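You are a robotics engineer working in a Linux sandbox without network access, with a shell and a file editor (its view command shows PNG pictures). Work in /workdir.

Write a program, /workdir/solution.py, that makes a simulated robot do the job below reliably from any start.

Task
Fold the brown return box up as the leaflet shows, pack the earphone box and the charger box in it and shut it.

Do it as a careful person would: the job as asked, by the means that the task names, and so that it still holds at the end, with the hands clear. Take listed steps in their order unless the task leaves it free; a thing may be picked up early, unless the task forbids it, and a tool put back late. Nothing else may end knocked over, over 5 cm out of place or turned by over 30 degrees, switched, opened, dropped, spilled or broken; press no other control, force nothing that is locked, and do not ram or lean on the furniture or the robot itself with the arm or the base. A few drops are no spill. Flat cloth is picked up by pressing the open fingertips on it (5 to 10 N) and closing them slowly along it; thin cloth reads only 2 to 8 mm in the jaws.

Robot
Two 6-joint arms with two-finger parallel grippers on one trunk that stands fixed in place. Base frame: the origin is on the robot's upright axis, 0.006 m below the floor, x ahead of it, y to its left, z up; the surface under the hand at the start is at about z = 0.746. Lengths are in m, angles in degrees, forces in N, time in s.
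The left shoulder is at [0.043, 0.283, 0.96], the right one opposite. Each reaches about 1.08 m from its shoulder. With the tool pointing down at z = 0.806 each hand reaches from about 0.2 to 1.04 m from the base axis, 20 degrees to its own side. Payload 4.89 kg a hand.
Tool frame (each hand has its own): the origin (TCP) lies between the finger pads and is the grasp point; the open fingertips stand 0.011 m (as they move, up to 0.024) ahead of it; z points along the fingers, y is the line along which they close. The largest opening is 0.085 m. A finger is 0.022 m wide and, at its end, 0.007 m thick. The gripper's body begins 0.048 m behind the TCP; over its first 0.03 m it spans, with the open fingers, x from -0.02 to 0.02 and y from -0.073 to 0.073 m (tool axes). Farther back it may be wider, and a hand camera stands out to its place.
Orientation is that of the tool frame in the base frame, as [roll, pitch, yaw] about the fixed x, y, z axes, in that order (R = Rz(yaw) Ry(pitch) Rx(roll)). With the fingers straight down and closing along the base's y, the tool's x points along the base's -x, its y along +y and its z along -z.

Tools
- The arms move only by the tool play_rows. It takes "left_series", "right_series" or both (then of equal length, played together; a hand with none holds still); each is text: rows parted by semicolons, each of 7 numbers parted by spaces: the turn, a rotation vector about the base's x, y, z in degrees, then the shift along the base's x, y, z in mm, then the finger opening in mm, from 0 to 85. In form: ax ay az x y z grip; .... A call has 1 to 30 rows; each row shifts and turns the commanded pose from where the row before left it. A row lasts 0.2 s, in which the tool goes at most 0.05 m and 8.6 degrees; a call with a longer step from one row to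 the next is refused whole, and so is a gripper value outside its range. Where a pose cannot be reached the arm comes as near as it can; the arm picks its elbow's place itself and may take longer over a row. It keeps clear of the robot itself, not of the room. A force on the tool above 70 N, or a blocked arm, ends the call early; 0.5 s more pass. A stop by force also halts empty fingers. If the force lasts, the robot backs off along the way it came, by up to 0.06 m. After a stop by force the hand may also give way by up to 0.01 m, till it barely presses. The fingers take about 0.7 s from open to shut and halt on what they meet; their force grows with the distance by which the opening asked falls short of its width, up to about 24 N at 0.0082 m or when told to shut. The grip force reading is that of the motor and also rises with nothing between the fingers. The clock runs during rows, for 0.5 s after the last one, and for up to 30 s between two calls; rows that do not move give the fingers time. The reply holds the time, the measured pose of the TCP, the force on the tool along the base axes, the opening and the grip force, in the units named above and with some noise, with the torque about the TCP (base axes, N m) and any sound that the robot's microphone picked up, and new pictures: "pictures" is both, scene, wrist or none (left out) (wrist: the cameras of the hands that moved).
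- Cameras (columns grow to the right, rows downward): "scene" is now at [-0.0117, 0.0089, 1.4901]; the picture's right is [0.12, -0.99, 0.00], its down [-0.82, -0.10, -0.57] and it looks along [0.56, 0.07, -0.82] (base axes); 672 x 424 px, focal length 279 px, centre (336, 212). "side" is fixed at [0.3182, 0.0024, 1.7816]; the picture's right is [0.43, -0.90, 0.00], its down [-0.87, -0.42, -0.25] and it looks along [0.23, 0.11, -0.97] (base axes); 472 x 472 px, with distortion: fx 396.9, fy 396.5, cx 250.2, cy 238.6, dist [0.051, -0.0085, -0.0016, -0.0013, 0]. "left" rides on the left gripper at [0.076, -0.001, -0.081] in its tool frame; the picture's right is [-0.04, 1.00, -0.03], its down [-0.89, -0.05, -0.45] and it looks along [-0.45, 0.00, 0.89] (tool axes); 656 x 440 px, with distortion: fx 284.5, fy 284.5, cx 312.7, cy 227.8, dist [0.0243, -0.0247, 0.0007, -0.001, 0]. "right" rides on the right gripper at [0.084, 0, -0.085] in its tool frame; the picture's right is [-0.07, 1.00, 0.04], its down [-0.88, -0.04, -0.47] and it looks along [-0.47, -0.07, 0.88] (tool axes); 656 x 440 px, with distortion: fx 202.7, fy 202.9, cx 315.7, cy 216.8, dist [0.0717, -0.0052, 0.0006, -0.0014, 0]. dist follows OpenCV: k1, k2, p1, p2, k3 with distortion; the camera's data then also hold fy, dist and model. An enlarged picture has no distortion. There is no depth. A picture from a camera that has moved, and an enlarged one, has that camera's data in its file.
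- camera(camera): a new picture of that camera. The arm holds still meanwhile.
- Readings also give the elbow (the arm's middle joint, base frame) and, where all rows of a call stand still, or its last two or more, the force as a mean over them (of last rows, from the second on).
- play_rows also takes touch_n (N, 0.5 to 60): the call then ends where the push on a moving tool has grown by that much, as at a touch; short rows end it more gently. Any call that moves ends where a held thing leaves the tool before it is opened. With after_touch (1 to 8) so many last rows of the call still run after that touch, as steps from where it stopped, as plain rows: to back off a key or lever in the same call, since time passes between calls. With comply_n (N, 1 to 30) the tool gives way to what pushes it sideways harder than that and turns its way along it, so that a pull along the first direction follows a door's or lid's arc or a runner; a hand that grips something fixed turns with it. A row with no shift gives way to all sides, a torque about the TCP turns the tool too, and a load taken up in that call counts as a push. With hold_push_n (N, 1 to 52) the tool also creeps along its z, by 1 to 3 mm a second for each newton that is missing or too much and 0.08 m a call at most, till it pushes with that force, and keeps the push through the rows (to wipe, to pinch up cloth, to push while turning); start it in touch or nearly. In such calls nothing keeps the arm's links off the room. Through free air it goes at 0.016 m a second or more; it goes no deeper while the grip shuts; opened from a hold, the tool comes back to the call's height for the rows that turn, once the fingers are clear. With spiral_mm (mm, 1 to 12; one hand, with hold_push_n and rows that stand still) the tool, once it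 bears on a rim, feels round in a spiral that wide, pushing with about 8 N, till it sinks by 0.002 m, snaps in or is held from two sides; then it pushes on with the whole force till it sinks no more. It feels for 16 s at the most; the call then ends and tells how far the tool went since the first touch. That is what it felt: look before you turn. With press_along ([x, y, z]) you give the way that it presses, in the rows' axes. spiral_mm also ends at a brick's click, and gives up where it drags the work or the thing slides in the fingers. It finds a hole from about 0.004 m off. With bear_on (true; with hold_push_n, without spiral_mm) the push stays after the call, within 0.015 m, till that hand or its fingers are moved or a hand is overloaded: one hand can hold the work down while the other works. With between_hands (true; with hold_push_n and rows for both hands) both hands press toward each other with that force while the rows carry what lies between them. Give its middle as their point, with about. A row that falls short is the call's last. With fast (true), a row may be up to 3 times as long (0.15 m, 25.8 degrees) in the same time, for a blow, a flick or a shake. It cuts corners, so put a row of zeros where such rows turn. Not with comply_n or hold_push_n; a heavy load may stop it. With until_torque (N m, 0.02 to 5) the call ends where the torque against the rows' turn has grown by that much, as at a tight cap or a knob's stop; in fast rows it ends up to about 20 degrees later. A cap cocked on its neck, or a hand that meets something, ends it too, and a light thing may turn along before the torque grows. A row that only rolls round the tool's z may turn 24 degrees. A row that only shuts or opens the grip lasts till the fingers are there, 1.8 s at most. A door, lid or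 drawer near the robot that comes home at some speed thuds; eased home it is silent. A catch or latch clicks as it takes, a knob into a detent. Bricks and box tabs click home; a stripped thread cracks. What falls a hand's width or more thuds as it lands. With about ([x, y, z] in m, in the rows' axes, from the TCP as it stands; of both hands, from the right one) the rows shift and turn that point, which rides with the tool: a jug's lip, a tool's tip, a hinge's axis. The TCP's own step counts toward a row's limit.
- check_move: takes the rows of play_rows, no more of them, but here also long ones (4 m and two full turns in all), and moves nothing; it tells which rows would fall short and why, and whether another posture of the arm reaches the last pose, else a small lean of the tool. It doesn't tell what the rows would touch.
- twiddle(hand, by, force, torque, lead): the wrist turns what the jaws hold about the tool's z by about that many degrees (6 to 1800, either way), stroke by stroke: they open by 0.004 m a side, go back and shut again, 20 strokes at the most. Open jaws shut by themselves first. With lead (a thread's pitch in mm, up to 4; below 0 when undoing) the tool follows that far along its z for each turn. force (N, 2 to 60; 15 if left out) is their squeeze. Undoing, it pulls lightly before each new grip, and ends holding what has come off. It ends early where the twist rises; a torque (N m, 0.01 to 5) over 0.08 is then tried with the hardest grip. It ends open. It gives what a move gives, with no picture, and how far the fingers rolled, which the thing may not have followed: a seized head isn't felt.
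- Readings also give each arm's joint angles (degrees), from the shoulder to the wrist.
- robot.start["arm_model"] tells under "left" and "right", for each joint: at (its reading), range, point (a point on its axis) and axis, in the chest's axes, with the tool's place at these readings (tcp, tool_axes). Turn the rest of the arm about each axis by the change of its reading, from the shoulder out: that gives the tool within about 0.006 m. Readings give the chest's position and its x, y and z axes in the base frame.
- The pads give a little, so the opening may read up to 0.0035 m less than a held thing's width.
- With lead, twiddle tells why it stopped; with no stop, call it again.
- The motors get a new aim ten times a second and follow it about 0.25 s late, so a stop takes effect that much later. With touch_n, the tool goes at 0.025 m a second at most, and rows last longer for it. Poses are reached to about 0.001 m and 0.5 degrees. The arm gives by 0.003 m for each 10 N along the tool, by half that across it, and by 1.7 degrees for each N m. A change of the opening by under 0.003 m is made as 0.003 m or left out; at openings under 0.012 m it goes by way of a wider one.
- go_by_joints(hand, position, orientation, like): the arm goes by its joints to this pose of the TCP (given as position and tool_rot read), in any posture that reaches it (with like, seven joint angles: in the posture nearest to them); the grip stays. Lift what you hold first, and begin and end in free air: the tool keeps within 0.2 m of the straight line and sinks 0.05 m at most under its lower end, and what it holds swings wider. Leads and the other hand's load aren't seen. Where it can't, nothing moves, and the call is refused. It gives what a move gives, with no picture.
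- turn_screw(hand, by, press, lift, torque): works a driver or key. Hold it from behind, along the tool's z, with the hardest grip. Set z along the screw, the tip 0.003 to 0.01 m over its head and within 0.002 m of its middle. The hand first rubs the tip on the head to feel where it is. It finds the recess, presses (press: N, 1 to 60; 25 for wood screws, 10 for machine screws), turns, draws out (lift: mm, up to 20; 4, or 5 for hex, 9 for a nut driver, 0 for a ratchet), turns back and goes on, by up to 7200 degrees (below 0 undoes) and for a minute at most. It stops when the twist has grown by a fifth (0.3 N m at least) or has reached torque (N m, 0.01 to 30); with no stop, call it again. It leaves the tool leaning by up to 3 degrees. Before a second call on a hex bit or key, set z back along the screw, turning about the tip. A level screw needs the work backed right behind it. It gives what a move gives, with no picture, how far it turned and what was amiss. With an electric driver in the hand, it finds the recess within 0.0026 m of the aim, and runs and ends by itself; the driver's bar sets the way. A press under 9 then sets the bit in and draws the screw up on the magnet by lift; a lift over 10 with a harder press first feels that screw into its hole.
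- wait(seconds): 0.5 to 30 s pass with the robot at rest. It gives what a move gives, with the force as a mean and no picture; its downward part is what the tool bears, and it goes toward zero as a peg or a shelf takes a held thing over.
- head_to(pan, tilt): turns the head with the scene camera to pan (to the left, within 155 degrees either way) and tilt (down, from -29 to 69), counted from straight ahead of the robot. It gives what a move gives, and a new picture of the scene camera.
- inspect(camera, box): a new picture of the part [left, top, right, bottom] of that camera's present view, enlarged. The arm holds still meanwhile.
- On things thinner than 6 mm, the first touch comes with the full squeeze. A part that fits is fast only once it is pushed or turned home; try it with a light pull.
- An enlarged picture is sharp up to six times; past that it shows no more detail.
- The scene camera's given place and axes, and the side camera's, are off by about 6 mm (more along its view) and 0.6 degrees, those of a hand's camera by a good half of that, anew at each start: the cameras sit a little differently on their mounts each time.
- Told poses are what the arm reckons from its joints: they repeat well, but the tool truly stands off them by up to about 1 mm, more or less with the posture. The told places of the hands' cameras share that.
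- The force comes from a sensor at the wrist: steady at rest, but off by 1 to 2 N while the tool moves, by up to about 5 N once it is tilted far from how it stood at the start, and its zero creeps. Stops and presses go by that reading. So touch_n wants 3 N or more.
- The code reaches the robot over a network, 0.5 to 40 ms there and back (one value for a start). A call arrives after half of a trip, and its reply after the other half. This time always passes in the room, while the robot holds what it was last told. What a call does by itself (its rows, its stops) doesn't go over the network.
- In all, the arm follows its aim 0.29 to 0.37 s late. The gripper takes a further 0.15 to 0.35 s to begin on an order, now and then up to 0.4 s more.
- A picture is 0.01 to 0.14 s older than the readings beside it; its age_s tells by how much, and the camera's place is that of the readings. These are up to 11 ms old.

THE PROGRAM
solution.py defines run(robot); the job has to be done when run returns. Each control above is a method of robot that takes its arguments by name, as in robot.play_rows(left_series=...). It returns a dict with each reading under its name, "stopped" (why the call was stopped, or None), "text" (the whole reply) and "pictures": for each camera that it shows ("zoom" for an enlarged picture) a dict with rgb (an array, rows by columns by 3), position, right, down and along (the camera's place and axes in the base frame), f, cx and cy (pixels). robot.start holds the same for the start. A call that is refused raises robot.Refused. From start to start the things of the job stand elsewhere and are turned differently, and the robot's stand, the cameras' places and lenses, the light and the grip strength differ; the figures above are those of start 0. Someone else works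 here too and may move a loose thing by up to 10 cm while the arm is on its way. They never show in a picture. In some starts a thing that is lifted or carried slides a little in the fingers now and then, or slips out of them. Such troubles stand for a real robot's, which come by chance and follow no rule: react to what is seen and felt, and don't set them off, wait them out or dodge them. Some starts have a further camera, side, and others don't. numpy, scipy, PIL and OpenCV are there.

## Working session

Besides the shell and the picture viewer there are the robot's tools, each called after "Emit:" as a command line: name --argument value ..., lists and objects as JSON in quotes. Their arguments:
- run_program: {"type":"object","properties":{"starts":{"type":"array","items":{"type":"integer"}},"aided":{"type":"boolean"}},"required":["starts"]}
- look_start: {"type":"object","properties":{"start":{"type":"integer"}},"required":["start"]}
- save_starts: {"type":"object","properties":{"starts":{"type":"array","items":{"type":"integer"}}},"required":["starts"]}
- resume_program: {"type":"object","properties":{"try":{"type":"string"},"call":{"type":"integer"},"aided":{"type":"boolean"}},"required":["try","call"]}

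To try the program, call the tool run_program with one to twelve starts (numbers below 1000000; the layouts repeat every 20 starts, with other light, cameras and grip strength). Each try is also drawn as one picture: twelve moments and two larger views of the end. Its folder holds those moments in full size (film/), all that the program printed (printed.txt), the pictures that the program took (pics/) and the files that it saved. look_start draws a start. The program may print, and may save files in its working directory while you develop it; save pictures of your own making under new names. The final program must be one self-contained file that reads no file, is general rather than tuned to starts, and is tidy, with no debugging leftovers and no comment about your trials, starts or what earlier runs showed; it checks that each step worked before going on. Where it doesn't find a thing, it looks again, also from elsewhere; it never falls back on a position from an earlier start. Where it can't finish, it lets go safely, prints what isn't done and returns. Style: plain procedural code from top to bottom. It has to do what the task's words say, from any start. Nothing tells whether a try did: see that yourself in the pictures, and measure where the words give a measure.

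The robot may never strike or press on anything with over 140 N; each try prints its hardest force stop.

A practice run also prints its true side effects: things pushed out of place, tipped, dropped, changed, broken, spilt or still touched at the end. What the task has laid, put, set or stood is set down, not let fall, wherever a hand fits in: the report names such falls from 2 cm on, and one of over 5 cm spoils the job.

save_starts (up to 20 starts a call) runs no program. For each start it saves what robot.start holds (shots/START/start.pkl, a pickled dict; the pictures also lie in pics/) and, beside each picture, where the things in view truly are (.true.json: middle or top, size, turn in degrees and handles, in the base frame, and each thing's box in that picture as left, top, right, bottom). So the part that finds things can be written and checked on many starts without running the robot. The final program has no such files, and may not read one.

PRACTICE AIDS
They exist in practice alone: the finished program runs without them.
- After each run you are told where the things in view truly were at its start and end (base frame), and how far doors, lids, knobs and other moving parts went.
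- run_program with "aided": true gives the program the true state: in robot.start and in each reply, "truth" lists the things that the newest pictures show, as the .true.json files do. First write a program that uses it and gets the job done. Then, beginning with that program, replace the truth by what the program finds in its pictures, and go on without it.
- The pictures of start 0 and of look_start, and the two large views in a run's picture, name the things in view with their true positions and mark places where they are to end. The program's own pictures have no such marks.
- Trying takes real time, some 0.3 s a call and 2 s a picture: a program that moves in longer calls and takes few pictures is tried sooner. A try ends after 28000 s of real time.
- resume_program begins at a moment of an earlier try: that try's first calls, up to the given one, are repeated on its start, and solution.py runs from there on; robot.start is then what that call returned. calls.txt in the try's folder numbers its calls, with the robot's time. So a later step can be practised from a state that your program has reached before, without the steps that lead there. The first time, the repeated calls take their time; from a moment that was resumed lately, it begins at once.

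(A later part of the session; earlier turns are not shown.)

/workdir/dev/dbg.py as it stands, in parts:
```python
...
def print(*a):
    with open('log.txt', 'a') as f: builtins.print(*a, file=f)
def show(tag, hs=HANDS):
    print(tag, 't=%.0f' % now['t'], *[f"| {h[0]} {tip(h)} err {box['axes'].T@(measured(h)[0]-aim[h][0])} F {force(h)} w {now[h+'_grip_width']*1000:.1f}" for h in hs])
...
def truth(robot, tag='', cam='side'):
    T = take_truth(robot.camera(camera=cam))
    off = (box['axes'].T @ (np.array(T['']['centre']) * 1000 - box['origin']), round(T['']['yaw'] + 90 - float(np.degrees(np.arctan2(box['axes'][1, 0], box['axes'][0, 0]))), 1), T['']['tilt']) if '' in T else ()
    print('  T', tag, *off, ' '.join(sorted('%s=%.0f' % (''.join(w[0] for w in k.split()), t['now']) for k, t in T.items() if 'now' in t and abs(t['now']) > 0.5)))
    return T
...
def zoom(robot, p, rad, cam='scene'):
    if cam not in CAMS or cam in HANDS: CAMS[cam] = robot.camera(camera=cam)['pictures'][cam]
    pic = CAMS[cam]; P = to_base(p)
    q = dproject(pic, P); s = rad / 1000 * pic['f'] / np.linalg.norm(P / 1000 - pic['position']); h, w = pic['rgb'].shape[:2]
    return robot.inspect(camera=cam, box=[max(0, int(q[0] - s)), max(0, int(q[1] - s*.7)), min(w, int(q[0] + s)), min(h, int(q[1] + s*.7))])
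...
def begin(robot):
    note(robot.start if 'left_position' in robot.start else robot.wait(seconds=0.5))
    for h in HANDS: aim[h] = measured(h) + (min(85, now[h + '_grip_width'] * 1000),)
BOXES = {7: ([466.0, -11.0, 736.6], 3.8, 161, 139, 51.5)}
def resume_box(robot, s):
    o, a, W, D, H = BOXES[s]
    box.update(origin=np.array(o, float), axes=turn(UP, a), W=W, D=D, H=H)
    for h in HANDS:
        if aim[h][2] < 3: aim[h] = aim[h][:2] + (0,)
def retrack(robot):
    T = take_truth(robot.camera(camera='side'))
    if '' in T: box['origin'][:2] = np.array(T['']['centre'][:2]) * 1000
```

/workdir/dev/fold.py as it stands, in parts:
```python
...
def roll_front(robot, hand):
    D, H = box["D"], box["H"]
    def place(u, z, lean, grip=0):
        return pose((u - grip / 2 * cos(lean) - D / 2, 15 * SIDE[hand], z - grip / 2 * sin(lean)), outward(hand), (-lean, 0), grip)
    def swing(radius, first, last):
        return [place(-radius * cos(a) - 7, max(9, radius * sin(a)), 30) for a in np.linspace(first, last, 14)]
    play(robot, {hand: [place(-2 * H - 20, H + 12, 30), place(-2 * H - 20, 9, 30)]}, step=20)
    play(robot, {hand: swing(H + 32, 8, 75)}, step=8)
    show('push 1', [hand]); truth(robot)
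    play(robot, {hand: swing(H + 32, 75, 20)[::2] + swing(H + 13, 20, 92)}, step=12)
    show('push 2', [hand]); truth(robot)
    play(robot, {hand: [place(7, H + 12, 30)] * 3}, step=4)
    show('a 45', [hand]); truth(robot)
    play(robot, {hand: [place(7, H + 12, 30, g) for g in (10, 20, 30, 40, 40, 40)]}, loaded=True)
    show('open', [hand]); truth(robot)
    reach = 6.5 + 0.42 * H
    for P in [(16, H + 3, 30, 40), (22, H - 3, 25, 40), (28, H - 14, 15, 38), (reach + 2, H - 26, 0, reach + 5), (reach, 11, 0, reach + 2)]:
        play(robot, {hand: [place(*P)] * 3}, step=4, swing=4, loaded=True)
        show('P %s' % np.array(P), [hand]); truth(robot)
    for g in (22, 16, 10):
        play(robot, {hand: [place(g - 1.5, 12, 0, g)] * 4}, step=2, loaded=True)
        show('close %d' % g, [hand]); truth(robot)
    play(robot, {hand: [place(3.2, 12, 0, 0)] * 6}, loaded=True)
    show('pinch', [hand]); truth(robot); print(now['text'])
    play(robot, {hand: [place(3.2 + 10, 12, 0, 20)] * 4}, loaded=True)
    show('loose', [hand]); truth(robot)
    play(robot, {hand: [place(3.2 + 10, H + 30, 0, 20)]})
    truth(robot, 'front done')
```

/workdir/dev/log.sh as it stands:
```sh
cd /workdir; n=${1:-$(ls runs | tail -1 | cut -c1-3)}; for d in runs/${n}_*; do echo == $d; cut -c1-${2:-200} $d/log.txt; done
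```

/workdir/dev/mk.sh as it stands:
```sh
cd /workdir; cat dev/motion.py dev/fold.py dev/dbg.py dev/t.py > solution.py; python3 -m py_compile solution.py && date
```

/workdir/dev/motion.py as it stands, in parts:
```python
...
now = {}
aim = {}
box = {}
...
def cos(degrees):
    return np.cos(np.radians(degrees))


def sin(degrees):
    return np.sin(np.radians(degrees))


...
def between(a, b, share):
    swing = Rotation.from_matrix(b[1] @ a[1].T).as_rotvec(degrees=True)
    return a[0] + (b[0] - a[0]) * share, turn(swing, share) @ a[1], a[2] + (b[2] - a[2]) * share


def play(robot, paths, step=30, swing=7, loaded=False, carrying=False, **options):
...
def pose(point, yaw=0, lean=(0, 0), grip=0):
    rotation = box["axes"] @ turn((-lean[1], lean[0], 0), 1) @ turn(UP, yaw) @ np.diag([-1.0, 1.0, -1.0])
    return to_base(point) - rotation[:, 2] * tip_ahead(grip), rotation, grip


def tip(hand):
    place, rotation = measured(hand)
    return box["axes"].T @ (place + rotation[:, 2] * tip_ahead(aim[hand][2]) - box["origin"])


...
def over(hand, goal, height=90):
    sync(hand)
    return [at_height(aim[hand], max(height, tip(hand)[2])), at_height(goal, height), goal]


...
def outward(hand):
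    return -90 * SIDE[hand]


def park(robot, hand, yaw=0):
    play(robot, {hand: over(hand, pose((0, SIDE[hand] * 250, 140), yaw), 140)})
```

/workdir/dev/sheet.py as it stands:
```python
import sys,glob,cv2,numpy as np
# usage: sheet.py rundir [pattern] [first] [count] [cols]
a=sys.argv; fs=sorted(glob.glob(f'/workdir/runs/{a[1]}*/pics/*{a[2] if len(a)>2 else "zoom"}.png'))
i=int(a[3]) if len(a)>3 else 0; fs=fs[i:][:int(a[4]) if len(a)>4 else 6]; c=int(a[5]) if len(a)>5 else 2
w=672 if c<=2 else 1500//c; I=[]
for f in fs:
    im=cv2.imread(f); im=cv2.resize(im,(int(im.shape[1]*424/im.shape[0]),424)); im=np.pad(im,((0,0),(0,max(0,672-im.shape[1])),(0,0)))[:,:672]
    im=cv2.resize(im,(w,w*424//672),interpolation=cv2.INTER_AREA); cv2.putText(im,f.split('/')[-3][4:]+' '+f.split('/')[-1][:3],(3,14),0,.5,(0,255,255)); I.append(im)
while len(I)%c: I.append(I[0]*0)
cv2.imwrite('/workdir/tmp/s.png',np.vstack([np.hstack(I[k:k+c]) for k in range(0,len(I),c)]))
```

Emit:
run_program --starts '[7,4]' --aided true

```text
start 7: the program ran to its end; ended at 225 s after 118 calls; force stops 0; side effects: none; picture: runs/020_start7/film.png
truly, at the start (base frame, m): brown return box middle [0.466, -0.011, 0.738], turned -86.0 degrees; earphone box middle [0.401, 0.253, 0.745], turned -80.0 degrees; brown return box inside top [0.468, -0.011, 0.739], turned -86.0 degrees; charger box middle [0.525, -0.25, 0.745], turned 172.0 degrees; brown return box left back ear middle [0.553, 0.101, 0.738], turned to 0.0 degrees (shut 90.0, open 0.0); brown return box left lid wing middle [0.647, 0.096, 0.738], turned to 0.0 degrees (shut 90.0, open 0.0); brown return box left side middle [0.459, 0.095, 0.738], turned to -0.0 degrees (shut 90.0, open 0.0); brown return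 box back wall middle [0.561, -0.005, 0.738], turned to -0.0 degrees (shut 90.0, open 0.0); brown return box lid middle [0.651, 0.001, 0.738], turned to 0.0 degrees (shut 90.0, open 0.0); brown return box left front ear middle [0.365, 0.089, 0.738], turned to -0.0 degrees (shut 90.0, open 0.0); brown return box right back ear middle [0.567, -0.111, 0.738], turned to 0.0 degrees (shut 90.0, open 0.0); brown return box right side middle [0.473, -0.117, 0.738], turned to -0.0 degrees (shut 90.0, open 0.0); brown return box lid flap middle [0.736, 0.007, 0.738], turned to 0.0 degrees (shut 90.0, open 0.0); leaflet middle [0.884, 0.293, 0.869], turned -77.0 degrees; brown return box right lid wing middle [0.66, -0.094, 0.738], turned to 0.0 degrees (shut 90.0, open 0.0); brown return box right front ear middle [0.379, -0.124, 0.738], turned to -0.0 degrees (shut 90.0, open 0.0)
truly, at the end (base frame, m): brown return box middle [0.465, -0.013, 0.738], turned -86.0 degrees; earphone box middle [0.401, 0.253, 0.745], turned -80.0 degrees; brown return box inside top [0.466, -0.013, 0.739], turned -86.0 degrees; charger box middle [0.525, -0.25, 0.745], turned 172.0 degrees; brown return box right side middle [0.47, -0.094, 0.763], turned to 88.0 degrees (shut 90.0, open 0.0); brown return box left side middle [0.459, 0.069, 0.763], turned to 87.8 degrees (shut 90.0, open 0.0); brown return box right back ear middle [0.538, -0.061, 0.764], turned to 83.3 degrees (shut 90.0, open 0.0); brown return box right front ear middle [0.401, -0.072, 0.764], turned to 86.8 degrees (shut 90.0, open 0.0); brown return box left back ear middle [0.528, 0.045, 0.764], turned to 87.1 degrees (shut 90.0, open 0.0); brown return box left front ear middle [0.392, 0.036, 0.764], turned to 85.3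 degrees (shut 90.0, open 0.0); brown return box inner wall middle [0.386, -0.018, 0.799], turned to 34.7 degrees (shut 90.0, open 0.0); brown return box right lid wing middle [0.659, -0.094, 0.738], turned to 0.0 degrees (shut 90.0, open 0.0); brown return box left lid wing middle [0.645, 0.096, 0.738], turned to 0.0 degrees (shut 90.0, open 0.0); brown return box wall top middle [0.365, -0.02, 0.78], turned to 57.4 degrees (shut 90.0, open 0.0); brown return box front wall middle [0.379, -0.019, 0.758], turned to 51.1 degrees (shut 90.0, open 0.0); brown return box back wall middle [0.56, -0.006, 0.738], turned to 0.0 degrees (shut 90.0, open 0.0)
truly, parts that move: brown return box left back ear turns from 90 (shut) to 0 (open) degrees: 0 at the start, -74.9 to 160.1 on the way, 87.1 at the end; brown return box left lid wing turns from 90 (shut) to 0 (open) degrees: 0 at the start, 0 to 0 on the way, 0 at the end; brown return box left side turns from 90 (shut) to 0 (open) degrees: -0 at the start, -0 to 160 on the way, 87.8 at the end; brown return box back wall turns from 90 (shut) to 0 (open) degrees: -0 at the start, -0 to -0 on the way, 0 at the end; brown return box lid turns from 90 (shut) to 0 (open) degrees: 0 at the start, 0 to 0 on the way, -0 at the end; brown return box left front ear turns from 90 (shut) to 0 (open) degrees: -0 at the start, -75.4 to 155.6 on the way, 85.3 at the end; brown return box right back ear turns from 90 (shut) to 0 (open) degrees: 0 at the start, -74.9 to 154.4 on the way, 83.3 at the end; brown return box right side turns from 90 (shut) to 0 (open) degrees: -0 at the start, -0 to 160 on the way, 88 at the end

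start 4: the program ran to its end; ended at 237 s after 117 calls; force stops 0; side effects: none; picture: runs/020_start4/film.png
truly, at the start (base frame, m): brown return box middle [0.575, 0.032, 0.748], turned -81.0 degrees; earphone box middle [0.455, 0.371, 0.755], turned -97.0 degrees; brown return box inside top [0.576, 0.032, 0.749], turned -81.0 degrees; charger box middle [0.57, -0.204, 0.756], turned -42.0 degrees; brown return box right side middle [0.594, -0.087, 0.748], turned to 0.0 degrees (shut 90.0, open 0.0); brown return box right front ear middle [0.497, -0.103, 0.748], turned to -0.0 degrees (shut 90.0, open 0.0); brown return box right back ear middle [0.688, -0.071, 0.748], turned to 0.0 degrees (shut 90.0, open 0.0); brown return box left side middle [0.555, 0.15, 0.748], turned to 0.0 degrees (shut 90.0, open 0.0); brown return box left front ear middle [0.457, 0.134, 0.748], turned to -0.0 degrees (shut 90.0, open 0.0); brown return box left back ear middle [0.649, 0.166, 0.748], turned to 0.0 degrees (shut 90.0, open 0.0); brown return box front wall middle [0.48, 0.016, 0.748], turned to -0.0 degrees (shut 90.0, open 0.0); brown return box wall top middle [0.452, 0.011, 0.748], turned to -0.0 degrees (shut 90.0, open 0.0); brown return box inner wall middle [0.424, 0.007, 0.748], turned to -0.0 degrees (shut 90.0, open 0.0); brown return box right lid wing middle [0.779, -0.045, 0.748], turned to 0.0 degrees (shut 90.0, open 0.0); brown return box back wall middle [0.669, 0.047, 0.748], turned to -0.0 degrees (shut 90.0, open 0.0); brown return box left lid wing middle [0.743, 0.171, 0.748], turned to 0.0 degrees (shut 90.0, open 0.0)
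truly, at the end (base frame, m): brown return box middle [0.576, 0.032, 0.748], turned -81.0 degrees; earphone box middle [0.455, 0.371, 0.755], turned -97.0 degrees; brown return box inside top [0.578, 0.032, 0.75], turned -81.0 degrees; charger box middle [0.57, -0.204, 0.756], turned -42.0 degrees; brown return box right side middle [0.592, -0.064, 0.773], turned to 85.3 degrees (shut 90.0, open 0.0); brown return box left side middle [0.561, 0.128, 0.773], turned to 85.6 degrees (shut 90.0, open 0.0); brown return box right back ear middle [0.656, -0.025, 0.775], turned to 84.7 degrees (shut 90.0, open 0.0); brown return box right front ear middle [0.519, -0.044, 0.776], turned to 87.3 degrees (shut 90.0, open 0.0); brown return box left back ear middle [0.632, 0.111, 0.775], turned to 87.8 degrees (shut 90.0, open 0.0); brown return box left front ear middle [0.497, 0.085, 0.775], turned to 85.6 degrees (shut 90.0, open 0.0); brown return box inner wall middle [0.488, 0.017, 0.817], turned to 4.4 degrees (shut 90.0, open 0.0); brown return box right lid wing middle [0.781, -0.045, 0.748], turned to 0.0 degrees (shut 90.0, open 0.0); brown return box left lid wing middle [0.745, 0.171, 0.748], turned to -0.0 degrees (shut 90.0, open 0.0); brown return box wall top middle [0.477, 0.016, 0.791], turned to 56.2 degrees (shut 90.0, open 0.0); brown return box front wall middle [0.491, 0.018, 0.768], turned to 51.7 degrees (shut 90.0, open 0.0); brown return box back wall middle [0.671, 0.047, 0.748], turned to 0.0 degrees (shut 90.0, open 0.0)
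truly, parts that move: brown return box right side turns from 90 (shut) to 0 (open) degrees: 0 at the start, 0 to 159.6 on the way, 85.3 at the end; brown return box right front ear turns from 90 (shut) to 0 (open) degrees: -0 at the start, -73.9 to 160.3 on the way, 87.3 at the end; brown return box right back ear turns from 90 (shut) to 0 (open) degrees: 0 at the start, -73.7 to 155.3 on the way, 84.7 at the end; brown return box left side turns from 90 (shut) to 0 (open) degrees: 0 at the start, 0 to 159.7 on the way, 85.6 at the end; brown return box left front ear turns from 90 (shut) to 0 (open) degrees: -0 at the start, -74 to 157.3 on the way, 85.6 at the end; brown return box left back ear turns from 90 (shut) to 0 (open) degrees: 0 at the start, -73.9 to 161.1 on the way, 87.8 at the end; brown return box front wall turns from 90 (shut) to 0 (open) degrees: -0 at the start, -0 to 90.9 on the way, 51.7 at the end; brown return box wall top turns from 90 (shut) to 0 (open) degrees: -0 at the start, -0 to 95.7 on the way, 56.2 at the end
```

```bash
cd /workdir && for d in runs/020*; do echo $d; tail -n +32 $d/log.txt | cut -c1-170; done
```

```text
runs/020_start4
push 1 t=188 | l [-98.9  15.2  80.2] err [0.1 0.3 0.4] F [-2.5  0.   0.5] w 0.0
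  T  [-0.4  0.4  1.4] -0.4 0 fw=51 iw=10 lbe=88 lfe=86 ls=86 rbe=85 rfe=87 rs=85 wt=43
push 2 t=195 | l [-75.8  14.7  64.2] err [-0.6 -0.3  0.6] F [-3.  -0.4  2.9] w 0.0
  T  [-0.4  0.4  1.4] -0.4 0 fw=81 iw=6 lbe=88 lfe=88 ls=85 rbe=85 rfe=88 rs=85 wt=32
a 45 t=196 | l [-64.6  15.2  62.8] err [-1.2  0.2  0.2] F [-3.8 -1.7  2.5] w 0.0
  T  [-0.4  0.4  1.4] -0.4 0 fw=91 iw=6 lbe=88 lfe=92 ls=85 rbe=85 rfe=92 rs=85 wt=33
open t=198 | l [-80.7  15.6  52.9] err [-0.   0.7  0.2] F [-1.2 -0.2  4.5] w 40.0
  T  [-0.4  0.4  1.4] -0.4 0 fw=91 iw=7 lbe=88 lfe=92 ls=85 rbe=85 rfe=92 rs=85 wt=36
P [16.  53.6 30.  40. ] t=200 | l [-71.8  15.2  47.5] err [-0.2  0.3  3.8] F [-3.9  2.1  9.6] w 40.8
  T  [-0.4  0.4  1.4] -0.4 0 fw=91 iw=9 lbe=88 lfe=97 ls=85 rbe=85 rfe=98 rs=85 wt=62
P [22.  47.6 25.  40. ] t=201 | l [-65.3  15.5  45.8] err [0.9 0.6 6.4] F [ 0.5  2.5 15.9] w 42.4
  T  [-0.4  0.4  1.4] -0.4 0 fw=91 iw=16 lbe=88 lfe=98 ls=86 rbe=85 rfe=98 rs=86 wt=69
P [28.  36.6 15.  38. ] t=204 | l [-58.3  15.6  36.5] err [2.3 0.6 4.7] F [ 4.4  0.7 13.2] w 43.2
  T  [-0.4  0.4  1.4] -0.4 0 fw=84 iw=13 lbe=88 lfe=89 ls=90 rbe=85 rfe=89 rs=90 wt=93
P [29.8 24.6  0.  32.8] t=206 | l [-59.7  15.1  28.7] err [-2.4  0.   4.1] F [-10.1   0.4  12.8] w 37.2
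  T  [-0.4  0.4  1.4] -0.4 0 fw=91 iw=6 lbe=88 lfe=92 ls=90 rbe=85 rfe=92 rs=89 wt=80
P [27.8 11.   0.  29.8] t=209 | l [-62.   15.1  17.8] err [-4.1  0.1  6.8] F [-16.3   1.   19.3] w 35.2
  T  [-0.4  0.4  1.4] -0.4 0 fw=91 iw=12 lbe=88 lfe=94 ls=90 rbe=85 rfe=94 rs=90 wt=91
close 22 t=210 | l [-62.2  15.1  17.3] err [-1.1  0.1  5.3] F [-7.1 -0.5 15.7] w 35.2
  T  [0.6 0.2 1.4] -0.4 0 fw=90 iw=11 lbe=88 lfe=94 ls=90 rbe=85 rfe=94 rs=90 wt=91
close 16 t=212 | l [-63.8  15.   16.8] err [0.1 0.1 4.8] F [-2.4 -1.4 13.5] w 35.2
  T  [0.6 0.2 1.4] -0.4 0 fw=88 iw=10 lbe=88 lfe=91 ls=90 rbe=85 rfe=91 rs=90 wt=94
close 10 t=214 | l [-65.   15.   16.7] err [1.9 0.1 4.7] F [ 1.2  1.6 13. ] w 35.2
  T  [0.6 0.2 1.4] -0.4 0 fw=87 iw=10 lbe=88 lfe=90 ls=90 rbe=85 rfe=90 rs=90 wt=96
pinch t=220 | l [-65.1  15.   17. ] err [2.1 0.  5. ] F [ 1.   1.7 13.1] w 35.2
  T  [0.6 0.2 1.4] -0.4 0 fw=87 iw=10 lbe=88 lfe=90 ls=90 rbe=85 rfe=90 rs=90 wt=96
t: 220.1
left_position: [0.5096, 0.0359, 0.7876]
left_tool_rot: [179.6, 0.2, 99.3]
left_force: [0.7, 1.8, 13.1]
left_mean force: [0.85, 1.72, 12.97]
left_torque: [0.05, 0.08, 0.02]
left_grip_width: 0.0352
left_grip_force: 16.3
left_joint angles: [27.4, 30.9, 0.0, 108.2, 139.4, 90.1, -53.3]
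left_elbow: [0.2501, 0.3131, 1.3249]
right_position: [0.634, 0.0311, 0.7751]
right_tool_rot: [-179.8, 26.1, -80.6]
right_force: [1.6, 0.2, 31.5]
right_mean force: [1.56, 0.2, 31.41]
right_still pressing with: 30
right_torque: [-0.08, 0.07, 0.1]
right_grip_width: 0.0
right_grip_force: 28.7
right_joint angles: [19.0, 44.5, 0.0, 91.1, 140.4, 64.3, -79.2]
right_elbow: [0.3389, -0.3158, 1.263]
left joints allow a turn about the tool's z of: [120.0, -220.0]
chest position: [-0.0005, 0.0001, 0.9599]
chest axes: [[1.0, 0.0, 0.0009], [0.0, 1.0, 0.0], [-0.0009, 0.0, 1.0]]
head pan, tilt: [4.0, 54.8]
loose t=227 | l [-65.2  15.   16.9] err [2.  0.1 4.9] F [ 0.4 -0.7 12.2] w 35.2
  T  [-0.4  0.4  1.4] -0.4 0 fw=87 iw=10 lbe=88 lfe=90 ls=90 rbe=85 rfe=90 rs=90 wt=96
   STOPPED stopped in row 3 (left hand): the held thing left the tool; the commanded pose is now the measured one
  T front done [-0.4  0.4  1.4] -0.4 0 fw=63 iw=5 lbe=88 lfe=86 ls=86 rbe=85 rfe=87 rs=85 wt=60
  T end [-0.4  0.4  1.4] -0.4 0 fw=52 iw=4 lbe=88 lfe=86 ls=86 rbe=85 rfe=87 rs=85 wt=56
runs/020_start7
push 1 t=187 | l [-98.7  15.5  81.1] err [-0.7  0.4  0.5] F [-1.7 -0.6  0.6] w 0.0
  T  [ 0.1 -0.5  1.4] 0.2 0 fw=50 iw=42 lbe=87 lfe=85 ls=87 rbe=84 rfe=87 rs=88 wt=15
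push 2 t=193 | l [-73.9  14.6  65.5] err [ 0.3 -0.3  1. ] F [-1.5 -1.5  3.8] w 0.0
  T  [ 0.1 -0.5  1.4] 0.2 0 fw=84 iw=30 lbe=87 lfe=89 ls=86 rbe=84 rfe=89 rs=88 wt=10
a 45 t=195 | l [-63.4  15.2  63.5] err [-0.8  0.2  0.1] F [-3.7  0.   2.9] w 0.0
  T  [ 0.1 -0.5  1.4] 0.2 0 fw=90 iw=34 lbe=87 lfe=90 ls=86 rbe=84 rfe=90 rs=88 wt=16
open t=197 | l [-79.2  14.9  55. ] err [ 0.5 -0.1  1.4] F [-0.2  0.5  7.3] w 40.8
  T  [ 0.1 -0.5  1.4] 0.2 0 fw=90 iw=38 lbe=87 lfe=90 ls=86 rbe=84 rfe=90 rs=88 wt=14
P [16.  54.5 30.  40. ] t=199 | l [-71.5  14.9  47.4] err [-0.8 -0.1  2.8] F [-2.9 -0.3 10.1] w 41.1
  T  [ 0.1 -0.5  1.4] 0.2 0 fw=91 iw=49 lbe=87 lfe=91 ls=86 rbe=84 rfe=90 rs=88 wt=40
P [22.  48.5 25.  40. ] t=200 | l [-65.2  14.9  43.3] err [ 0.2 -0.1  3.2] F [-0.7  0.4  9.7] w 42.0
  T  [ 0.1 -0.5  1.4] 0.2 0 fw=90 iw=48 lbe=87 lfe=94 ls=86 rbe=84 rfe=90 rs=88 wt=64
P [28.  37.5 15.  38. ] t=202 | l [-58.3  14.7  34.9] err [ 1.4 -0.2  2.3] F [2.2 1.5 8.2] w 40.8
  T  [ 0.1 -0.5  1.4] 0.2 0 fw=88 iw=45 lbe=87 lfe=89 ls=89 rbe=84 rfe=89 rs=89 wt=93
P [30.1 25.5  0.  33.1] t=204 | l [-56.   14.8  28.7] err [ 0.1 -0.2  3.3] F [-4.   1.2 11.1] w 37.6
  T  [ 0.1 -0.5  1.4] 0.2 0 fw=90 iw=54 lbe=87 lfe=90 ls=90 rbe=84 rfe=90 rs=90 wt=98
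P [28.1 11.   0.  30.1] t=206 | l [-55.5  14.6  24.1] err [ 1.2 -0.3 13.1] F [-5.2  5.5 35.4] w 39.9
  T  [ 0.1 -0.5  1.4] 0.2 0 fw=90 iw=60 lbe=87 lfe=90 ls=90 rbe=84 rfe=90 rs=90 wt=98
close 22 t=208 | l [-56.   14.8  23.6] err [ 4.1 -0.1 11.6] F [ 4.4  3.4 29.6] w 39.9
  T  [ 0.1 -1.5  1.4] 0.2 0 fw=89 iw=61 lbe=87 lfe=90 ls=90 rbe=84 rfe=90 rs=90 wt=98
close 16 t=209 | l [-56.3  14.7  23.4] err [ 6.6 -0.2 11.4] F [11.5  4.2 27.7] w 39.6
  T  [-0.9 -1.5  1.4] 0.2 0 fw=89 iw=61 lbe=87 lfe=90 ls=90 rbe=84 rfe=90 rs=90 wt=98
close 10 t=211 | l [-57.7  14.   23.2] err [ 8.2 -0.9 11.2] F [17.   4.3 26.4] w 39.6
  T  [-1.9 -1.4  1.4] 0.2 0 fw=89 iw=61 lbe=87 lfe=90 ls=90 rbe=84 rfe=90 rs=90 wt=98
pinch t=213 | l [-58.   13.9  23.4] err [ 8.3 -0.9 11.4] F [16.6  3.5 26.6] w 39.6
  T  [-1.9 -1.4  1.4] 0.2 0 fw=89 iw=62 lbe=87 lfe=90 ls=90 rbe=84 rfe=90 rs=90 wt=98
t: 212.8
left_position: [0.409, -0.0013, 0.784]
left_tool_rot: [179.8, 0.3, 94.2]
left_force: [16.3, 4.6, 26.6]
left_mean force: [16.39, 4.88, 26.58]
left_torque: [0.07, 0.26, 0.1]
left_grip_width: 0.0396
left_grip_force: 23.7
left_joint angles: [36.1, 27.1, 0.0, 115.9, 143.3, 89.9, -49.7]
left_elbow: [0.2121, 0.3001, 1.3381]
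right_position: [0.5225, -0.0186, 0.7646]
right_tool_rot: [-179.7, 26.0, -85.8]
right_force: [-2.0, -1.3, 31.1]
right_mean force: [-1.82, -1.18, 30.98]
right_still pressing with: 30
right_torque: [0.06, 0.0, 0.06]
right_grip_width: 0.0
right_grip_force: 25.5
right_joint angles: [18.2, 34.8, 0.0, 115.2, 157.0, 64.9, -74.3]
right_elbow: [0.2883, -0.338, 1.3091]
left joints allow a turn about the tool's z of: [120.0, -220.0]
chest position: [-0.0002, 0.0, 0.9599]
chest axes: [[1.0, 0.0, 0.0006], [0.0, 1.0, -0.0001], [-0.0006, 0.0001, 1.0]]
head pan, tilt: [9.3, 59.2]
loose t=215 | l [-58.6  13.8  23.4] err [ 7.4 -1.1 11.4] F [19.2  2.  25.6] w 39.6
  T  [-1.9 -1.4  1.4] 0.2 0 fw=89 iw=62 lbe=87 lfe=90 ls=90 rbe=84 rfe=90 rs=90 wt=98
   STOPPED stopped in row 2 (left hand): the held thing left the tool; the commanded pose is now the measured one
  T front done [-3.9 -1.3  1.4] 0.2 0 fw=51 iw=35 lbe=87 lfe=85 ls=88 rbe=83 rfe=87 rs=90 wt=57
  T end [-2.9 -1.3  1.4] 0.2 0 fw=51 iw=35 lbe=87 lfe=85 ls=88 rbe=83 rfe=87 rs=88 wt=57
```

```bash
cd /workdir && ls runs/020_start4/film; awk '$2>=195 && $2<=212' runs/020_start4/calls.txt | tr '\n' ';'; echo; awk '$2>=177 && $2<=208' runs/020_start7/calls.txt | tr '\n' ';'; head -1 runs/020_start4/log.txt
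```

```text
00_0s.png
01_19s.png
02_34s.png
03_57s.png
04_76s.png
05_98s.png
06_111s.png
07_136s.png
08_162s.png
09_195s.png
10_220s.png
11_237s.png
86 196.4 s play_rows;87 196.4 s camera;88 198.2 s play_rows;89 198.2 s camera;90 199.9 s play_rows;91 199.9 s camera;92 201.3 s play_rows;93 201.3 s camera;94 203.7 s play_rows;95 203.7 s camera;96 206.3 s play_rows;97 206.3 s camera;98 208.7 s play_rows;99 208.7 s camera;100 210.3 s play_rows;101 210.3 s camera;102 211.9 s play_rows;103 211.9 s camera;
79 179.4 s play_rows;80 180.8 s play_rows;81 180.8 s camera;82 183.0 s play_rows;83 187.2 s play_rows;84 187.2 s camera;85 193.4 s play_rows;86 193.4 s camera;87 195.0 s play_rows;88 195.0 s camera;89 196.8 s play_rows;90 196.8 s camera;91 198.6 s play_rows;92 198.6 s camera;93 200.0 s play_rows;94 200.0 s camera;95 201.7 s play_rows;96 201.7 s camera;97 204.3 s play_rows;98 204.3 s camera;99 206.1 s play_rows;100 206.1 s camera;101 207.8 s play_rows;102 207.8 s camera;{'origin': [575.0, 32.0, 746.6], 'axes': [[0.9867, -0.1625, 0.0], [0.1625, 0.9867, 0.0], [0.0, 0.0, 1.0]], 'W': 190.0, 'D': 141.0, 'H': 50.636}
```

View /workdir/runs/020_start4/film.png

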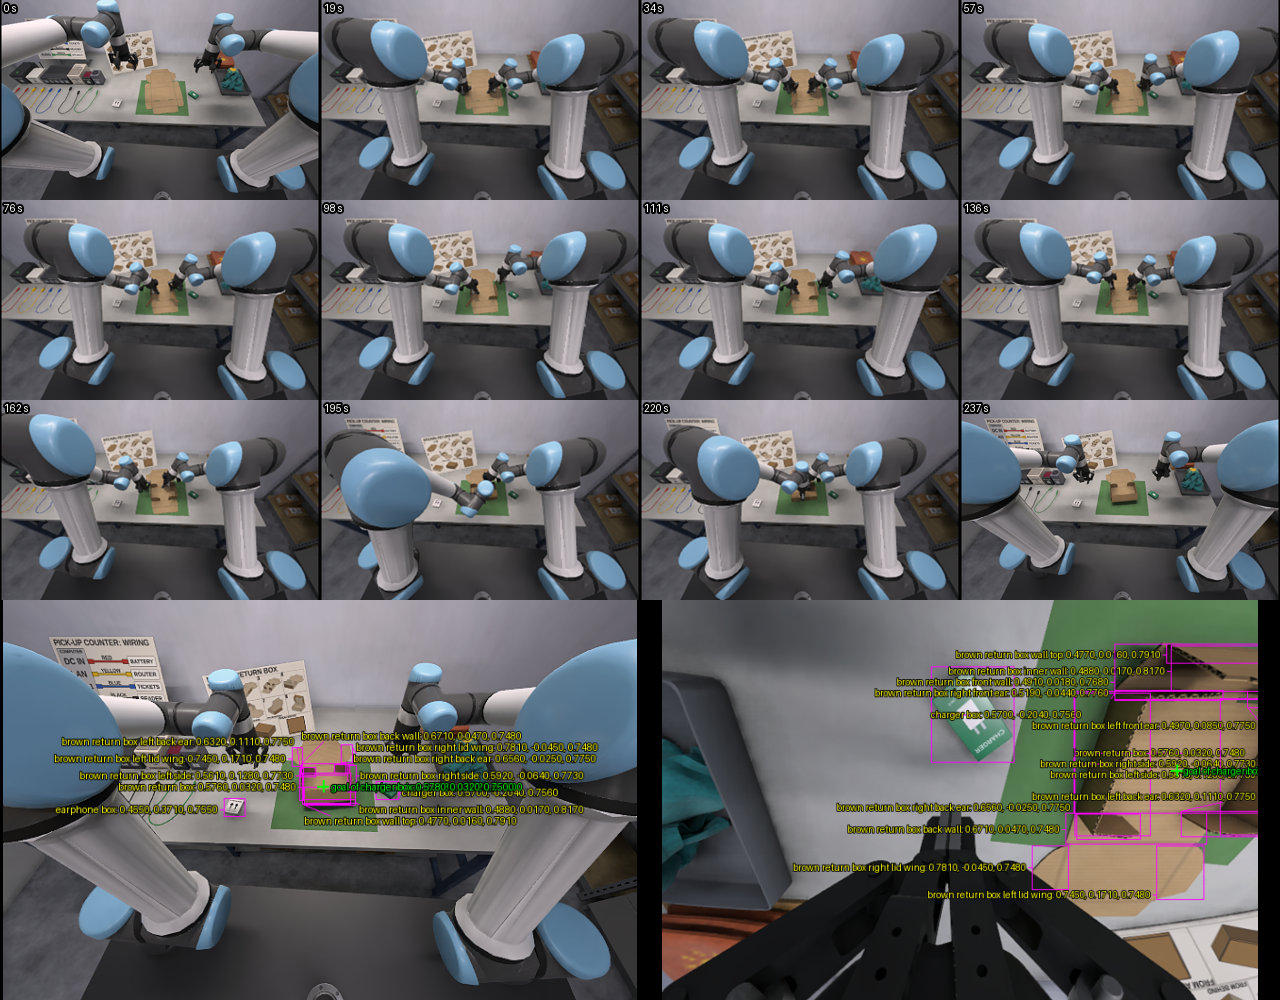

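```bash
cd /workdir && sed -i 's/^BOXES = {/BOXES = {4: ([575.0, 32.0, 746.6], 9.35, 190, 141, 50.6), /' dev/dbg.py && cat > dev/t.py <<'E'
def run(robot):
    begin(robot); resume_box(robot, 4); retrack(robot)
    D = box['D']
    zoom(robot, (-D / 2 + 15, 15, 45), 70, 'right')
    play(robot, {'right': over('right', pose((-D / 2 + 15, -130, 130), outward('right'), (0, -40), 85), 130)})
    zoom(robot, (-D / 2 + 15, 15, 55), 80, 'right'); truth(robot)
    zoom(robot, (-D / 2 + 15, 15, 45), 70, 'left')
E
sh dev/mk.sh
```

```text
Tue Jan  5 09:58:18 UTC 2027
```

Emit:
resume_program --try "runs/020_start4" --call 99 --aided true

```text
start 4: the program ran to its end; ended at 212 s after 9 calls; force stops 0; side effects: return box front is still touched; return box roll is still touched; return box inner is still touched; picture: runs/021_start4/film.png
truly, at the start (base frame, m): brown return box middle [0.575, 0.032, 0.748], turned -81.0 degrees; earphone box middle [0.455, 0.371, 0.755], turned -97.0 degrees; brown return box inside top [0.576, 0.032, 0.749], turned -81.0 degrees; charger box middle [0.57, -0.204, 0.756], turned -42.0 degrees; brown return box right side middle [0.594, -0.087, 0.748], turned to 0.0 degrees (shut 90.0, open 0.0); brown return box right front ear middle [0.497, -0.103, 0.748], turned to -0.0 degrees (shut 90.0, open 0.0); brown return box right back ear middle [0.688, -0.071, 0.748], turned to 0.0 degrees (shut 90.0, open 0.0); brown return box left side middle [0.555, 0.15, 0.748], turned to 0.0 degrees (shut 90.0, open 0.0); brown return box left front ear middle [0.457, 0.134, 0.748], turned to -0.0 degrees (shut 90.0, open 0.0); brown return box left back ear middle [0.649, 0.166, 0.748], turned to 0.0 degrees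 (shut 90.0, open 0.0); brown return box front wall middle [0.48, 0.016, 0.748], turned to -0.0 degrees (shut 90.0, open 0.0); brown return box wall top middle [0.452, 0.011, 0.748], turned to -0.0 degrees (shut 90.0, open 0.0); brown return box inner wall middle [0.424, 0.007, 0.748], turned to -0.0 degrees (shut 90.0, open 0.0); brown return box right lid wing middle [0.779, -0.045, 0.748], turned to 0.0 degrees (shut 90.0, open 0.0); brown return box back wall middle [0.669, 0.047, 0.748], turned to -0.0 degrees (shut 90.0, open 0.0); brown return box left lid wing middle [0.743, 0.171, 0.748], turned to 0.0 degrees (shut 90.0, open 0.0)
truly, at the end (base frame, m): brown return box middle [0.581, 0.033, 0.748], turned -81.0 degrees; earphone box middle [0.455, 0.371, 0.755], turned -97.0 degrees; brown return box inside top [0.582, 0.033, 0.749], turned -81.0 degrees; charger box middle [0.57, -0.204, 0.756], turned -42.0 degrees; brown return box wall top middle [0.515, 0.022, 0.798], turned to 93.2 degrees (shut 90.0, open 0.0); brown return box front wall middle [0.512, 0.021, 0.773], turned to 90.6 degrees (shut 90.0, open 0.0); brown return box inner wall middle [0.542, 0.026, 0.792], turned to 9.8 degrees (shut 90.0, open 0.0); brown return box left front ear middle [0.506, 0.085, 0.773], turned to 93.9 degrees (shut 90.0, open 0.0); brown return box left side middle [0.565, 0.126, 0.773], turned to 89.9 degrees (shut 90.0, open 0.0); brown return box right side middle [0.596, -0.061, 0.773], turned to 89.9 degrees (shut 90.0, open 0.0); brown return box left back ear middle [0.637, 0.11, 0.773], turned to 87.8 degrees (shut 90.0, open 0.0); brown return box right back ear middle [0.661, -0.022, 0.773], turned to 84.6 degrees (shut 90.0, open 0.0); brown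 return box back wall middle [0.675, 0.048, 0.748], turned to 0.0 degrees (shut 90.0, open 0.0); brown return box lid middle [0.765, 0.063, 0.748], turned to -0.0 degrees (shut 90.0, open 0.0); brown return box left lid wing middle [0.75, 0.171, 0.748], turned to 0.0 degrees (shut 90.0, open 0.0); brown return box right lid wing middle [0.785, -0.044, 0.748], turned to 0.0 degrees (shut 90.0, open 0.0)
truly, parts that move: brown return box right side turns from 90 (shut) to 0 (open) degrees: 0 at the start, 0 to 159.6 on the way, 89.9 at the end; brown return box right front ear turns from 90 (shut) to 0 (open) degrees: -0 at the start, -73.9 to 160.3 on the way, 94 at the end; brown return box right back ear turns from 90 (shut) to 0 (open) degrees: 0 at the start, -73.7 to 155.3 on the way, 84.6 at the end; brown return box left side turns from 90 (shut) to 0 (open) degrees: 0 at the start, 0 to 159.7 on the way, 89.9 at the end; brown return box left front ear turns from 90 (shut) to 0 (open) degrees: -0 at the start, -74 to 157.3 on the way, 93.9 at the end; brown return box left back ear turns from 90 (shut) to 0 (open) degrees: 0 at the start, -73.9 to 161.1 on the way, 87.8 at the end; brown return box front wall turns from 90 (shut) to 0 (open) degrees: -0 at the start, -0 to 90.9 on the way, 90.6 at the end; brown return box wall top turns from 90 (shut) to 0 (open) degrees: -0 at the start, -0 to 93.4 on the way, 93.2 at the end
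```

```bash
cd /workdir && sh dev/log.sh; python3 dev/sheet.py 021 zoom 0 4 2
```

```text
== runs/021_start4
   TEXT taken
  T  [5.1 0.2 1.4] -0.4 0 fw=91 iw=10 lbe=88 lfe=94 ls=90 rbe=85 rfe=94 rs=90 wt=93
```

View /workdir/tmp/s.png

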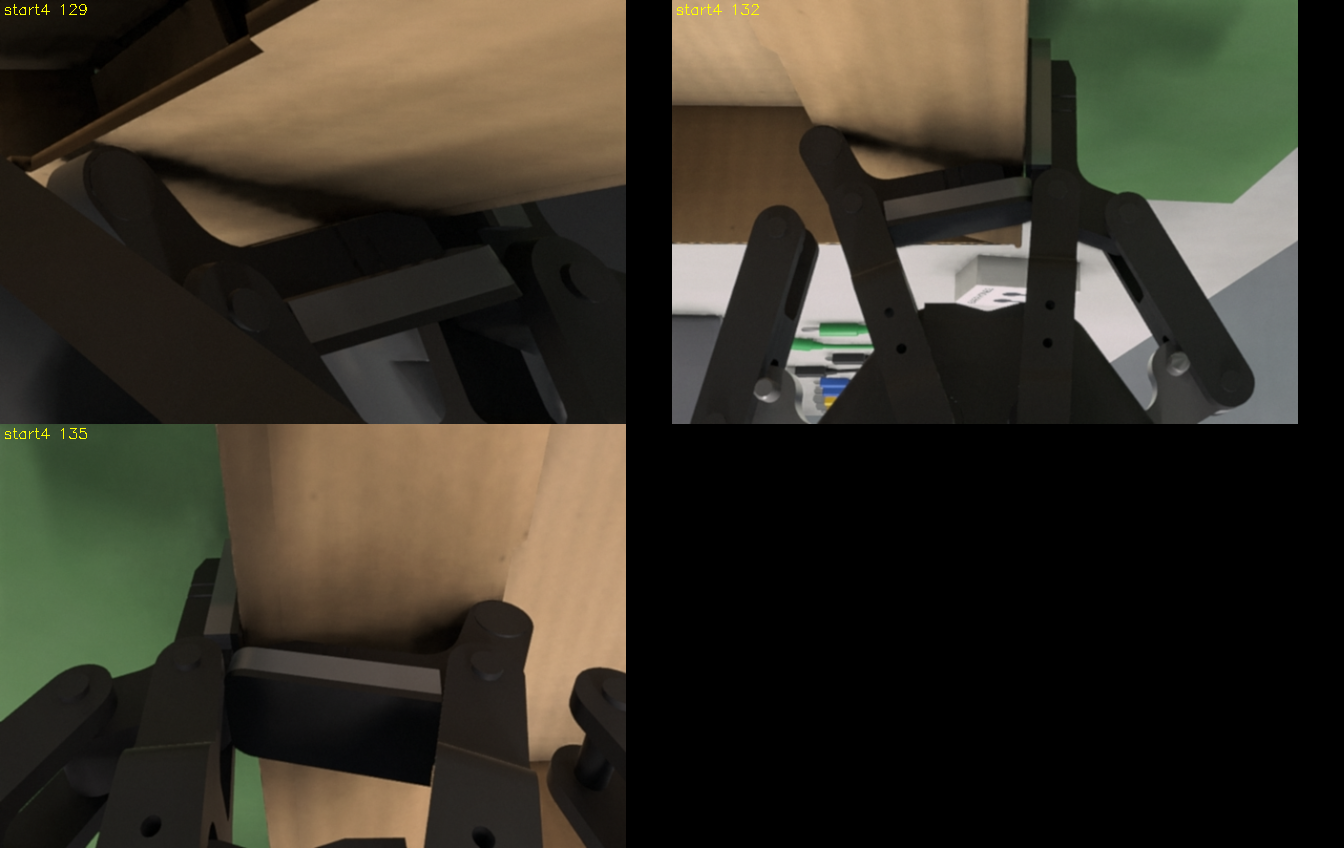

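```bash
cd /workdir
python3 - <<'E'
s=open('dev/fold.py').read()
a=s.index("    play(robot, {hand: [place(7, H + 12, 30)] * 3}"); b=s.index("    play(robot, {hand: [place(3.2, 12, 0, 0)] * 6}")
s=s[:a]+'''    for P in [(7, H + 12, 30), (17, H + 6, 20), (23, H, 10), (26, H - 5, 5)]:
        play(robot, {hand: [place(*P)] * 3}, step=4, swing=4, loaded=True)
        show('P %s' % np.array(P), [hand]); truth(robot)
    def straddle(u, z, grip=85):
        return place(u + grip * cos(35), z + grip * sin(35), 35, grip)
    play(robot, {hand: [place(15, H + 15, 20), place(-20, H + 25, 30), place(-60, H + 30, 35), straddle(-85, H + 32)] + [straddle(-85, H + 32)] * 4}, step=12)
    truth(robot, 'released')
    play(robot, {hand: [straddle(-42, 22)] + [straddle(-34 * cos(a) - 1.5, 34 * sin(a)) for a in range(45, 91, 5)]}, step=10)
    show('upright', [hand]); truth(robot)
    def jaws(a):
        top = np.interp(a, (70, 115, 160, 180), (55, 95, 95, 90))
        radius = H - 10
        u = 6.5 * sin(top) + radius * sin(a) - 1.3 * cos(a)
        z = H + 1.3 + 6.5 * cos(top) + radius * cos(a) + 1.3 * sin(a)
        lean = np.interp(a, (75, 140), (35, 0))
        return place(u, z, lean, (u + 1.5) / cos(lean))
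    play(robot, {hand: [between(aim[hand], jaws(70), k) for k in (.2, .4, .6, .8, 1, 1, 1)]}, loaded=True)
    show('landed', [hand]); truth(robot)
    a0 = 70
    for a1 in (95, 115, 135, 150, 160, 170, 180):
        play(robot, {hand: [jaws(a) for a in np.arange(a0 + 5, a1 + 1, 5)] + [jaws(a1)] * 3}, step=6, loaded=True); a0 = a1
        show('roll %d %.1f' % (a1, jaws(a1)[2]), [hand]); truth(robot)
'''+s[b:]
s=s.replace("; print(now['text'])","")
open('dev/fold.py','w').write(s)
E
awk '$2>=177 && $2<=186' runs/020_start4/calls.txt | tr '\n' ';'
cat > dev/t.py <<'E'
def run(robot):
    begin(robot); resume_box(robot, 4); retrack(robot)
    box['pin'] = 'right', tip('right')
    roll_front(robot, 'left')
    park(robot, 'left'); park(robot, 'right'); truth(robot, 'end'); zoom(robot, (0, 0, 20), 160)
E
sh dev/mk.sh
```

```text
78 180.6 s play_rows;79 182.0 s play_rows;80 182.0 s camera;81 184.2 s play_rows;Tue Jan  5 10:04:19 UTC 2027
```

Emit:
resume_program --try "runs/020_start4" --call 80 --aided true

```text
start 4: the program ran to its end; ended at 239 s after 46 calls; force stops 0; side effects: none; picture: runs/022_start4/film.png
truly, at the start (base frame, m): brown return box middle [0.575, 0.032, 0.748], turned -81.0 degrees; earphone box middle [0.455, 0.371, 0.755], turned -97.0 degrees; brown return box inside top [0.576, 0.032, 0.749], turned -81.0 degrees; charger box middle [0.57, -0.204, 0.756], turned -42.0 degrees; brown return box right side middle [0.594, -0.087, 0.748], turned to 0.0 degrees (shut 90.0, open 0.0); brown return box right front ear middle [0.497, -0.103, 0.748], turned to -0.0 degrees (shut 90.0, open 0.0); brown return box right back ear middle [0.688, -0.071, 0.748], turned to 0.0 degrees (shut 90.0, open 0.0); brown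 return box left side middle [0.555, 0.15, 0.748], turned to 0.0 degrees (shut 90.0, open 0.0); brown return box left front ear middle [0.457, 0.134, 0.748], turned to -0.0 degrees (shut 90.0, open 0.0); brown return box left back ear middle [0.649, 0.166, 0.748], turned to 0.0 degrees (shut 90.0, open 0.0); brown return box front wall middle [0.48, 0.016, 0.748], turned to -0.0 degrees (shut 90.0, open 0.0); brown return box wall top middle [0.452, 0.011, 0.748], turned to -0.0 degrees (shut 90.0, open 0.0); brown return box inner wall middle [0.424, 0.007, 0.748], turned to -0.0 degrees (shut 90.0, open 0.0); brown return box right lid wing middle [0.779, -0.045, 0.748], turned to 0.0 degrees (shut 90.0, open 0.0); brown return box back wall middle [0.669, 0.047, 0.748], turned to -0.0 degrees (shut 90.0, open 0.0); brown return box left lid wing middle [0.743, 0.171, 0.748], turned to 0.0 degrees (shut 90.0, open 0.0)
truly, at the end (base frame, m): brown return box middle [0.549, 0.03, 0.748], turned -80.0 degrees; earphone box middle [0.455, 0.371, 0.755], turned -97.0 degrees; brown return box inside top [0.551, 0.03, 0.749], turned -80.0 degrees; charger box middle [0.57, -0.204, 0.756], turned -42.0 degrees; brown return box right side middle [0.567, -0.066, 0.773], turned to 85.0 degrees (shut 90.0, open 0.0); brown return box left side middle [0.532, 0.125, 0.773], turned to 85.3 degrees (shut 90.0, open 0.0); brown return box right back ear middle [0.631, -0.026, 0.775], turned to 83.8 degrees (shut 90.0, open 0.0); brown return box left back ear middle [0.605, 0.11, 0.775], turned to 86.8 degrees (shut 90.0, open 0.0); brown return box right front ear middle [0.491, -0.048, 0.776], turned to 82.6 degrees (shut 90.0, open 0.0); brown return box left front ear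 middle [0.468, 0.082, 0.776], turned to 82.5 degrees (shut 90.0, open 0.0); brown return box left lid wing middle [0.714, 0.17, 0.768], turned to 0.1 degrees (shut 90.0, open 0.0); brown return box right lid wing middle [0.753, -0.045, 0.768], turned to 0.1 degrees (shut 90.0, open 0.0); brown return box back wall middle [0.643, 0.046, 0.752], turned to 9.9 degrees (shut 90.0, open 0.0); brown return box inner wall middle [0.438, 0.009, 0.798], turned to 51.0 degrees (shut 90.0, open 0.0); brown return box front wall middle [0.457, 0.013, 0.758], turned to 24.2 degrees (shut 90.0, open 0.0); brown return box wall top middle [0.433, 0.008, 0.772], turned to 32.0 degrees (shut 90.0, open 0.0)
truly, parts that move: brown return box right side turns from 90 (shut) to 0 (open) degrees: 0 at the start, 0 to 159.6 on the way, 85 at the end; brown return box right front ear turns from 90 (shut) to 0 (open) degrees: -0 at the start, -73.9 to 160.3 on the way, 82.6 at the end; brown return box right back ear turns from 90 (shut) to 0 (open) degrees: 0 at the start, -73.7 to 155.3 on the way, 83.8 at the end; brown return box left side turns from 90 (shut) to 0 (open) degrees: 0 at the start, 0 to 159.7 on the way, 85.3 at the end; brown return box left front ear turns from 90 (shut) to 0 (open) degrees: -0 at the start, -74 to 157.3 on the way, 82.5 at the end; brown return box left back ear turns from 90 (shut) to 0 (open) degrees: 0 at the start, -73.9 to 161.1 on the way, 86.8 at the end; brown return box front wall turns from 90 (shut) to 0 (open) degrees: -0 at the start, -0 to 93 on the way, 24.2 at the end; brown return box wall top turns from 90 (shut) to 0 (open) degrees: -0 at the start, -0 to 73.9 on the way, 32 at the end
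```

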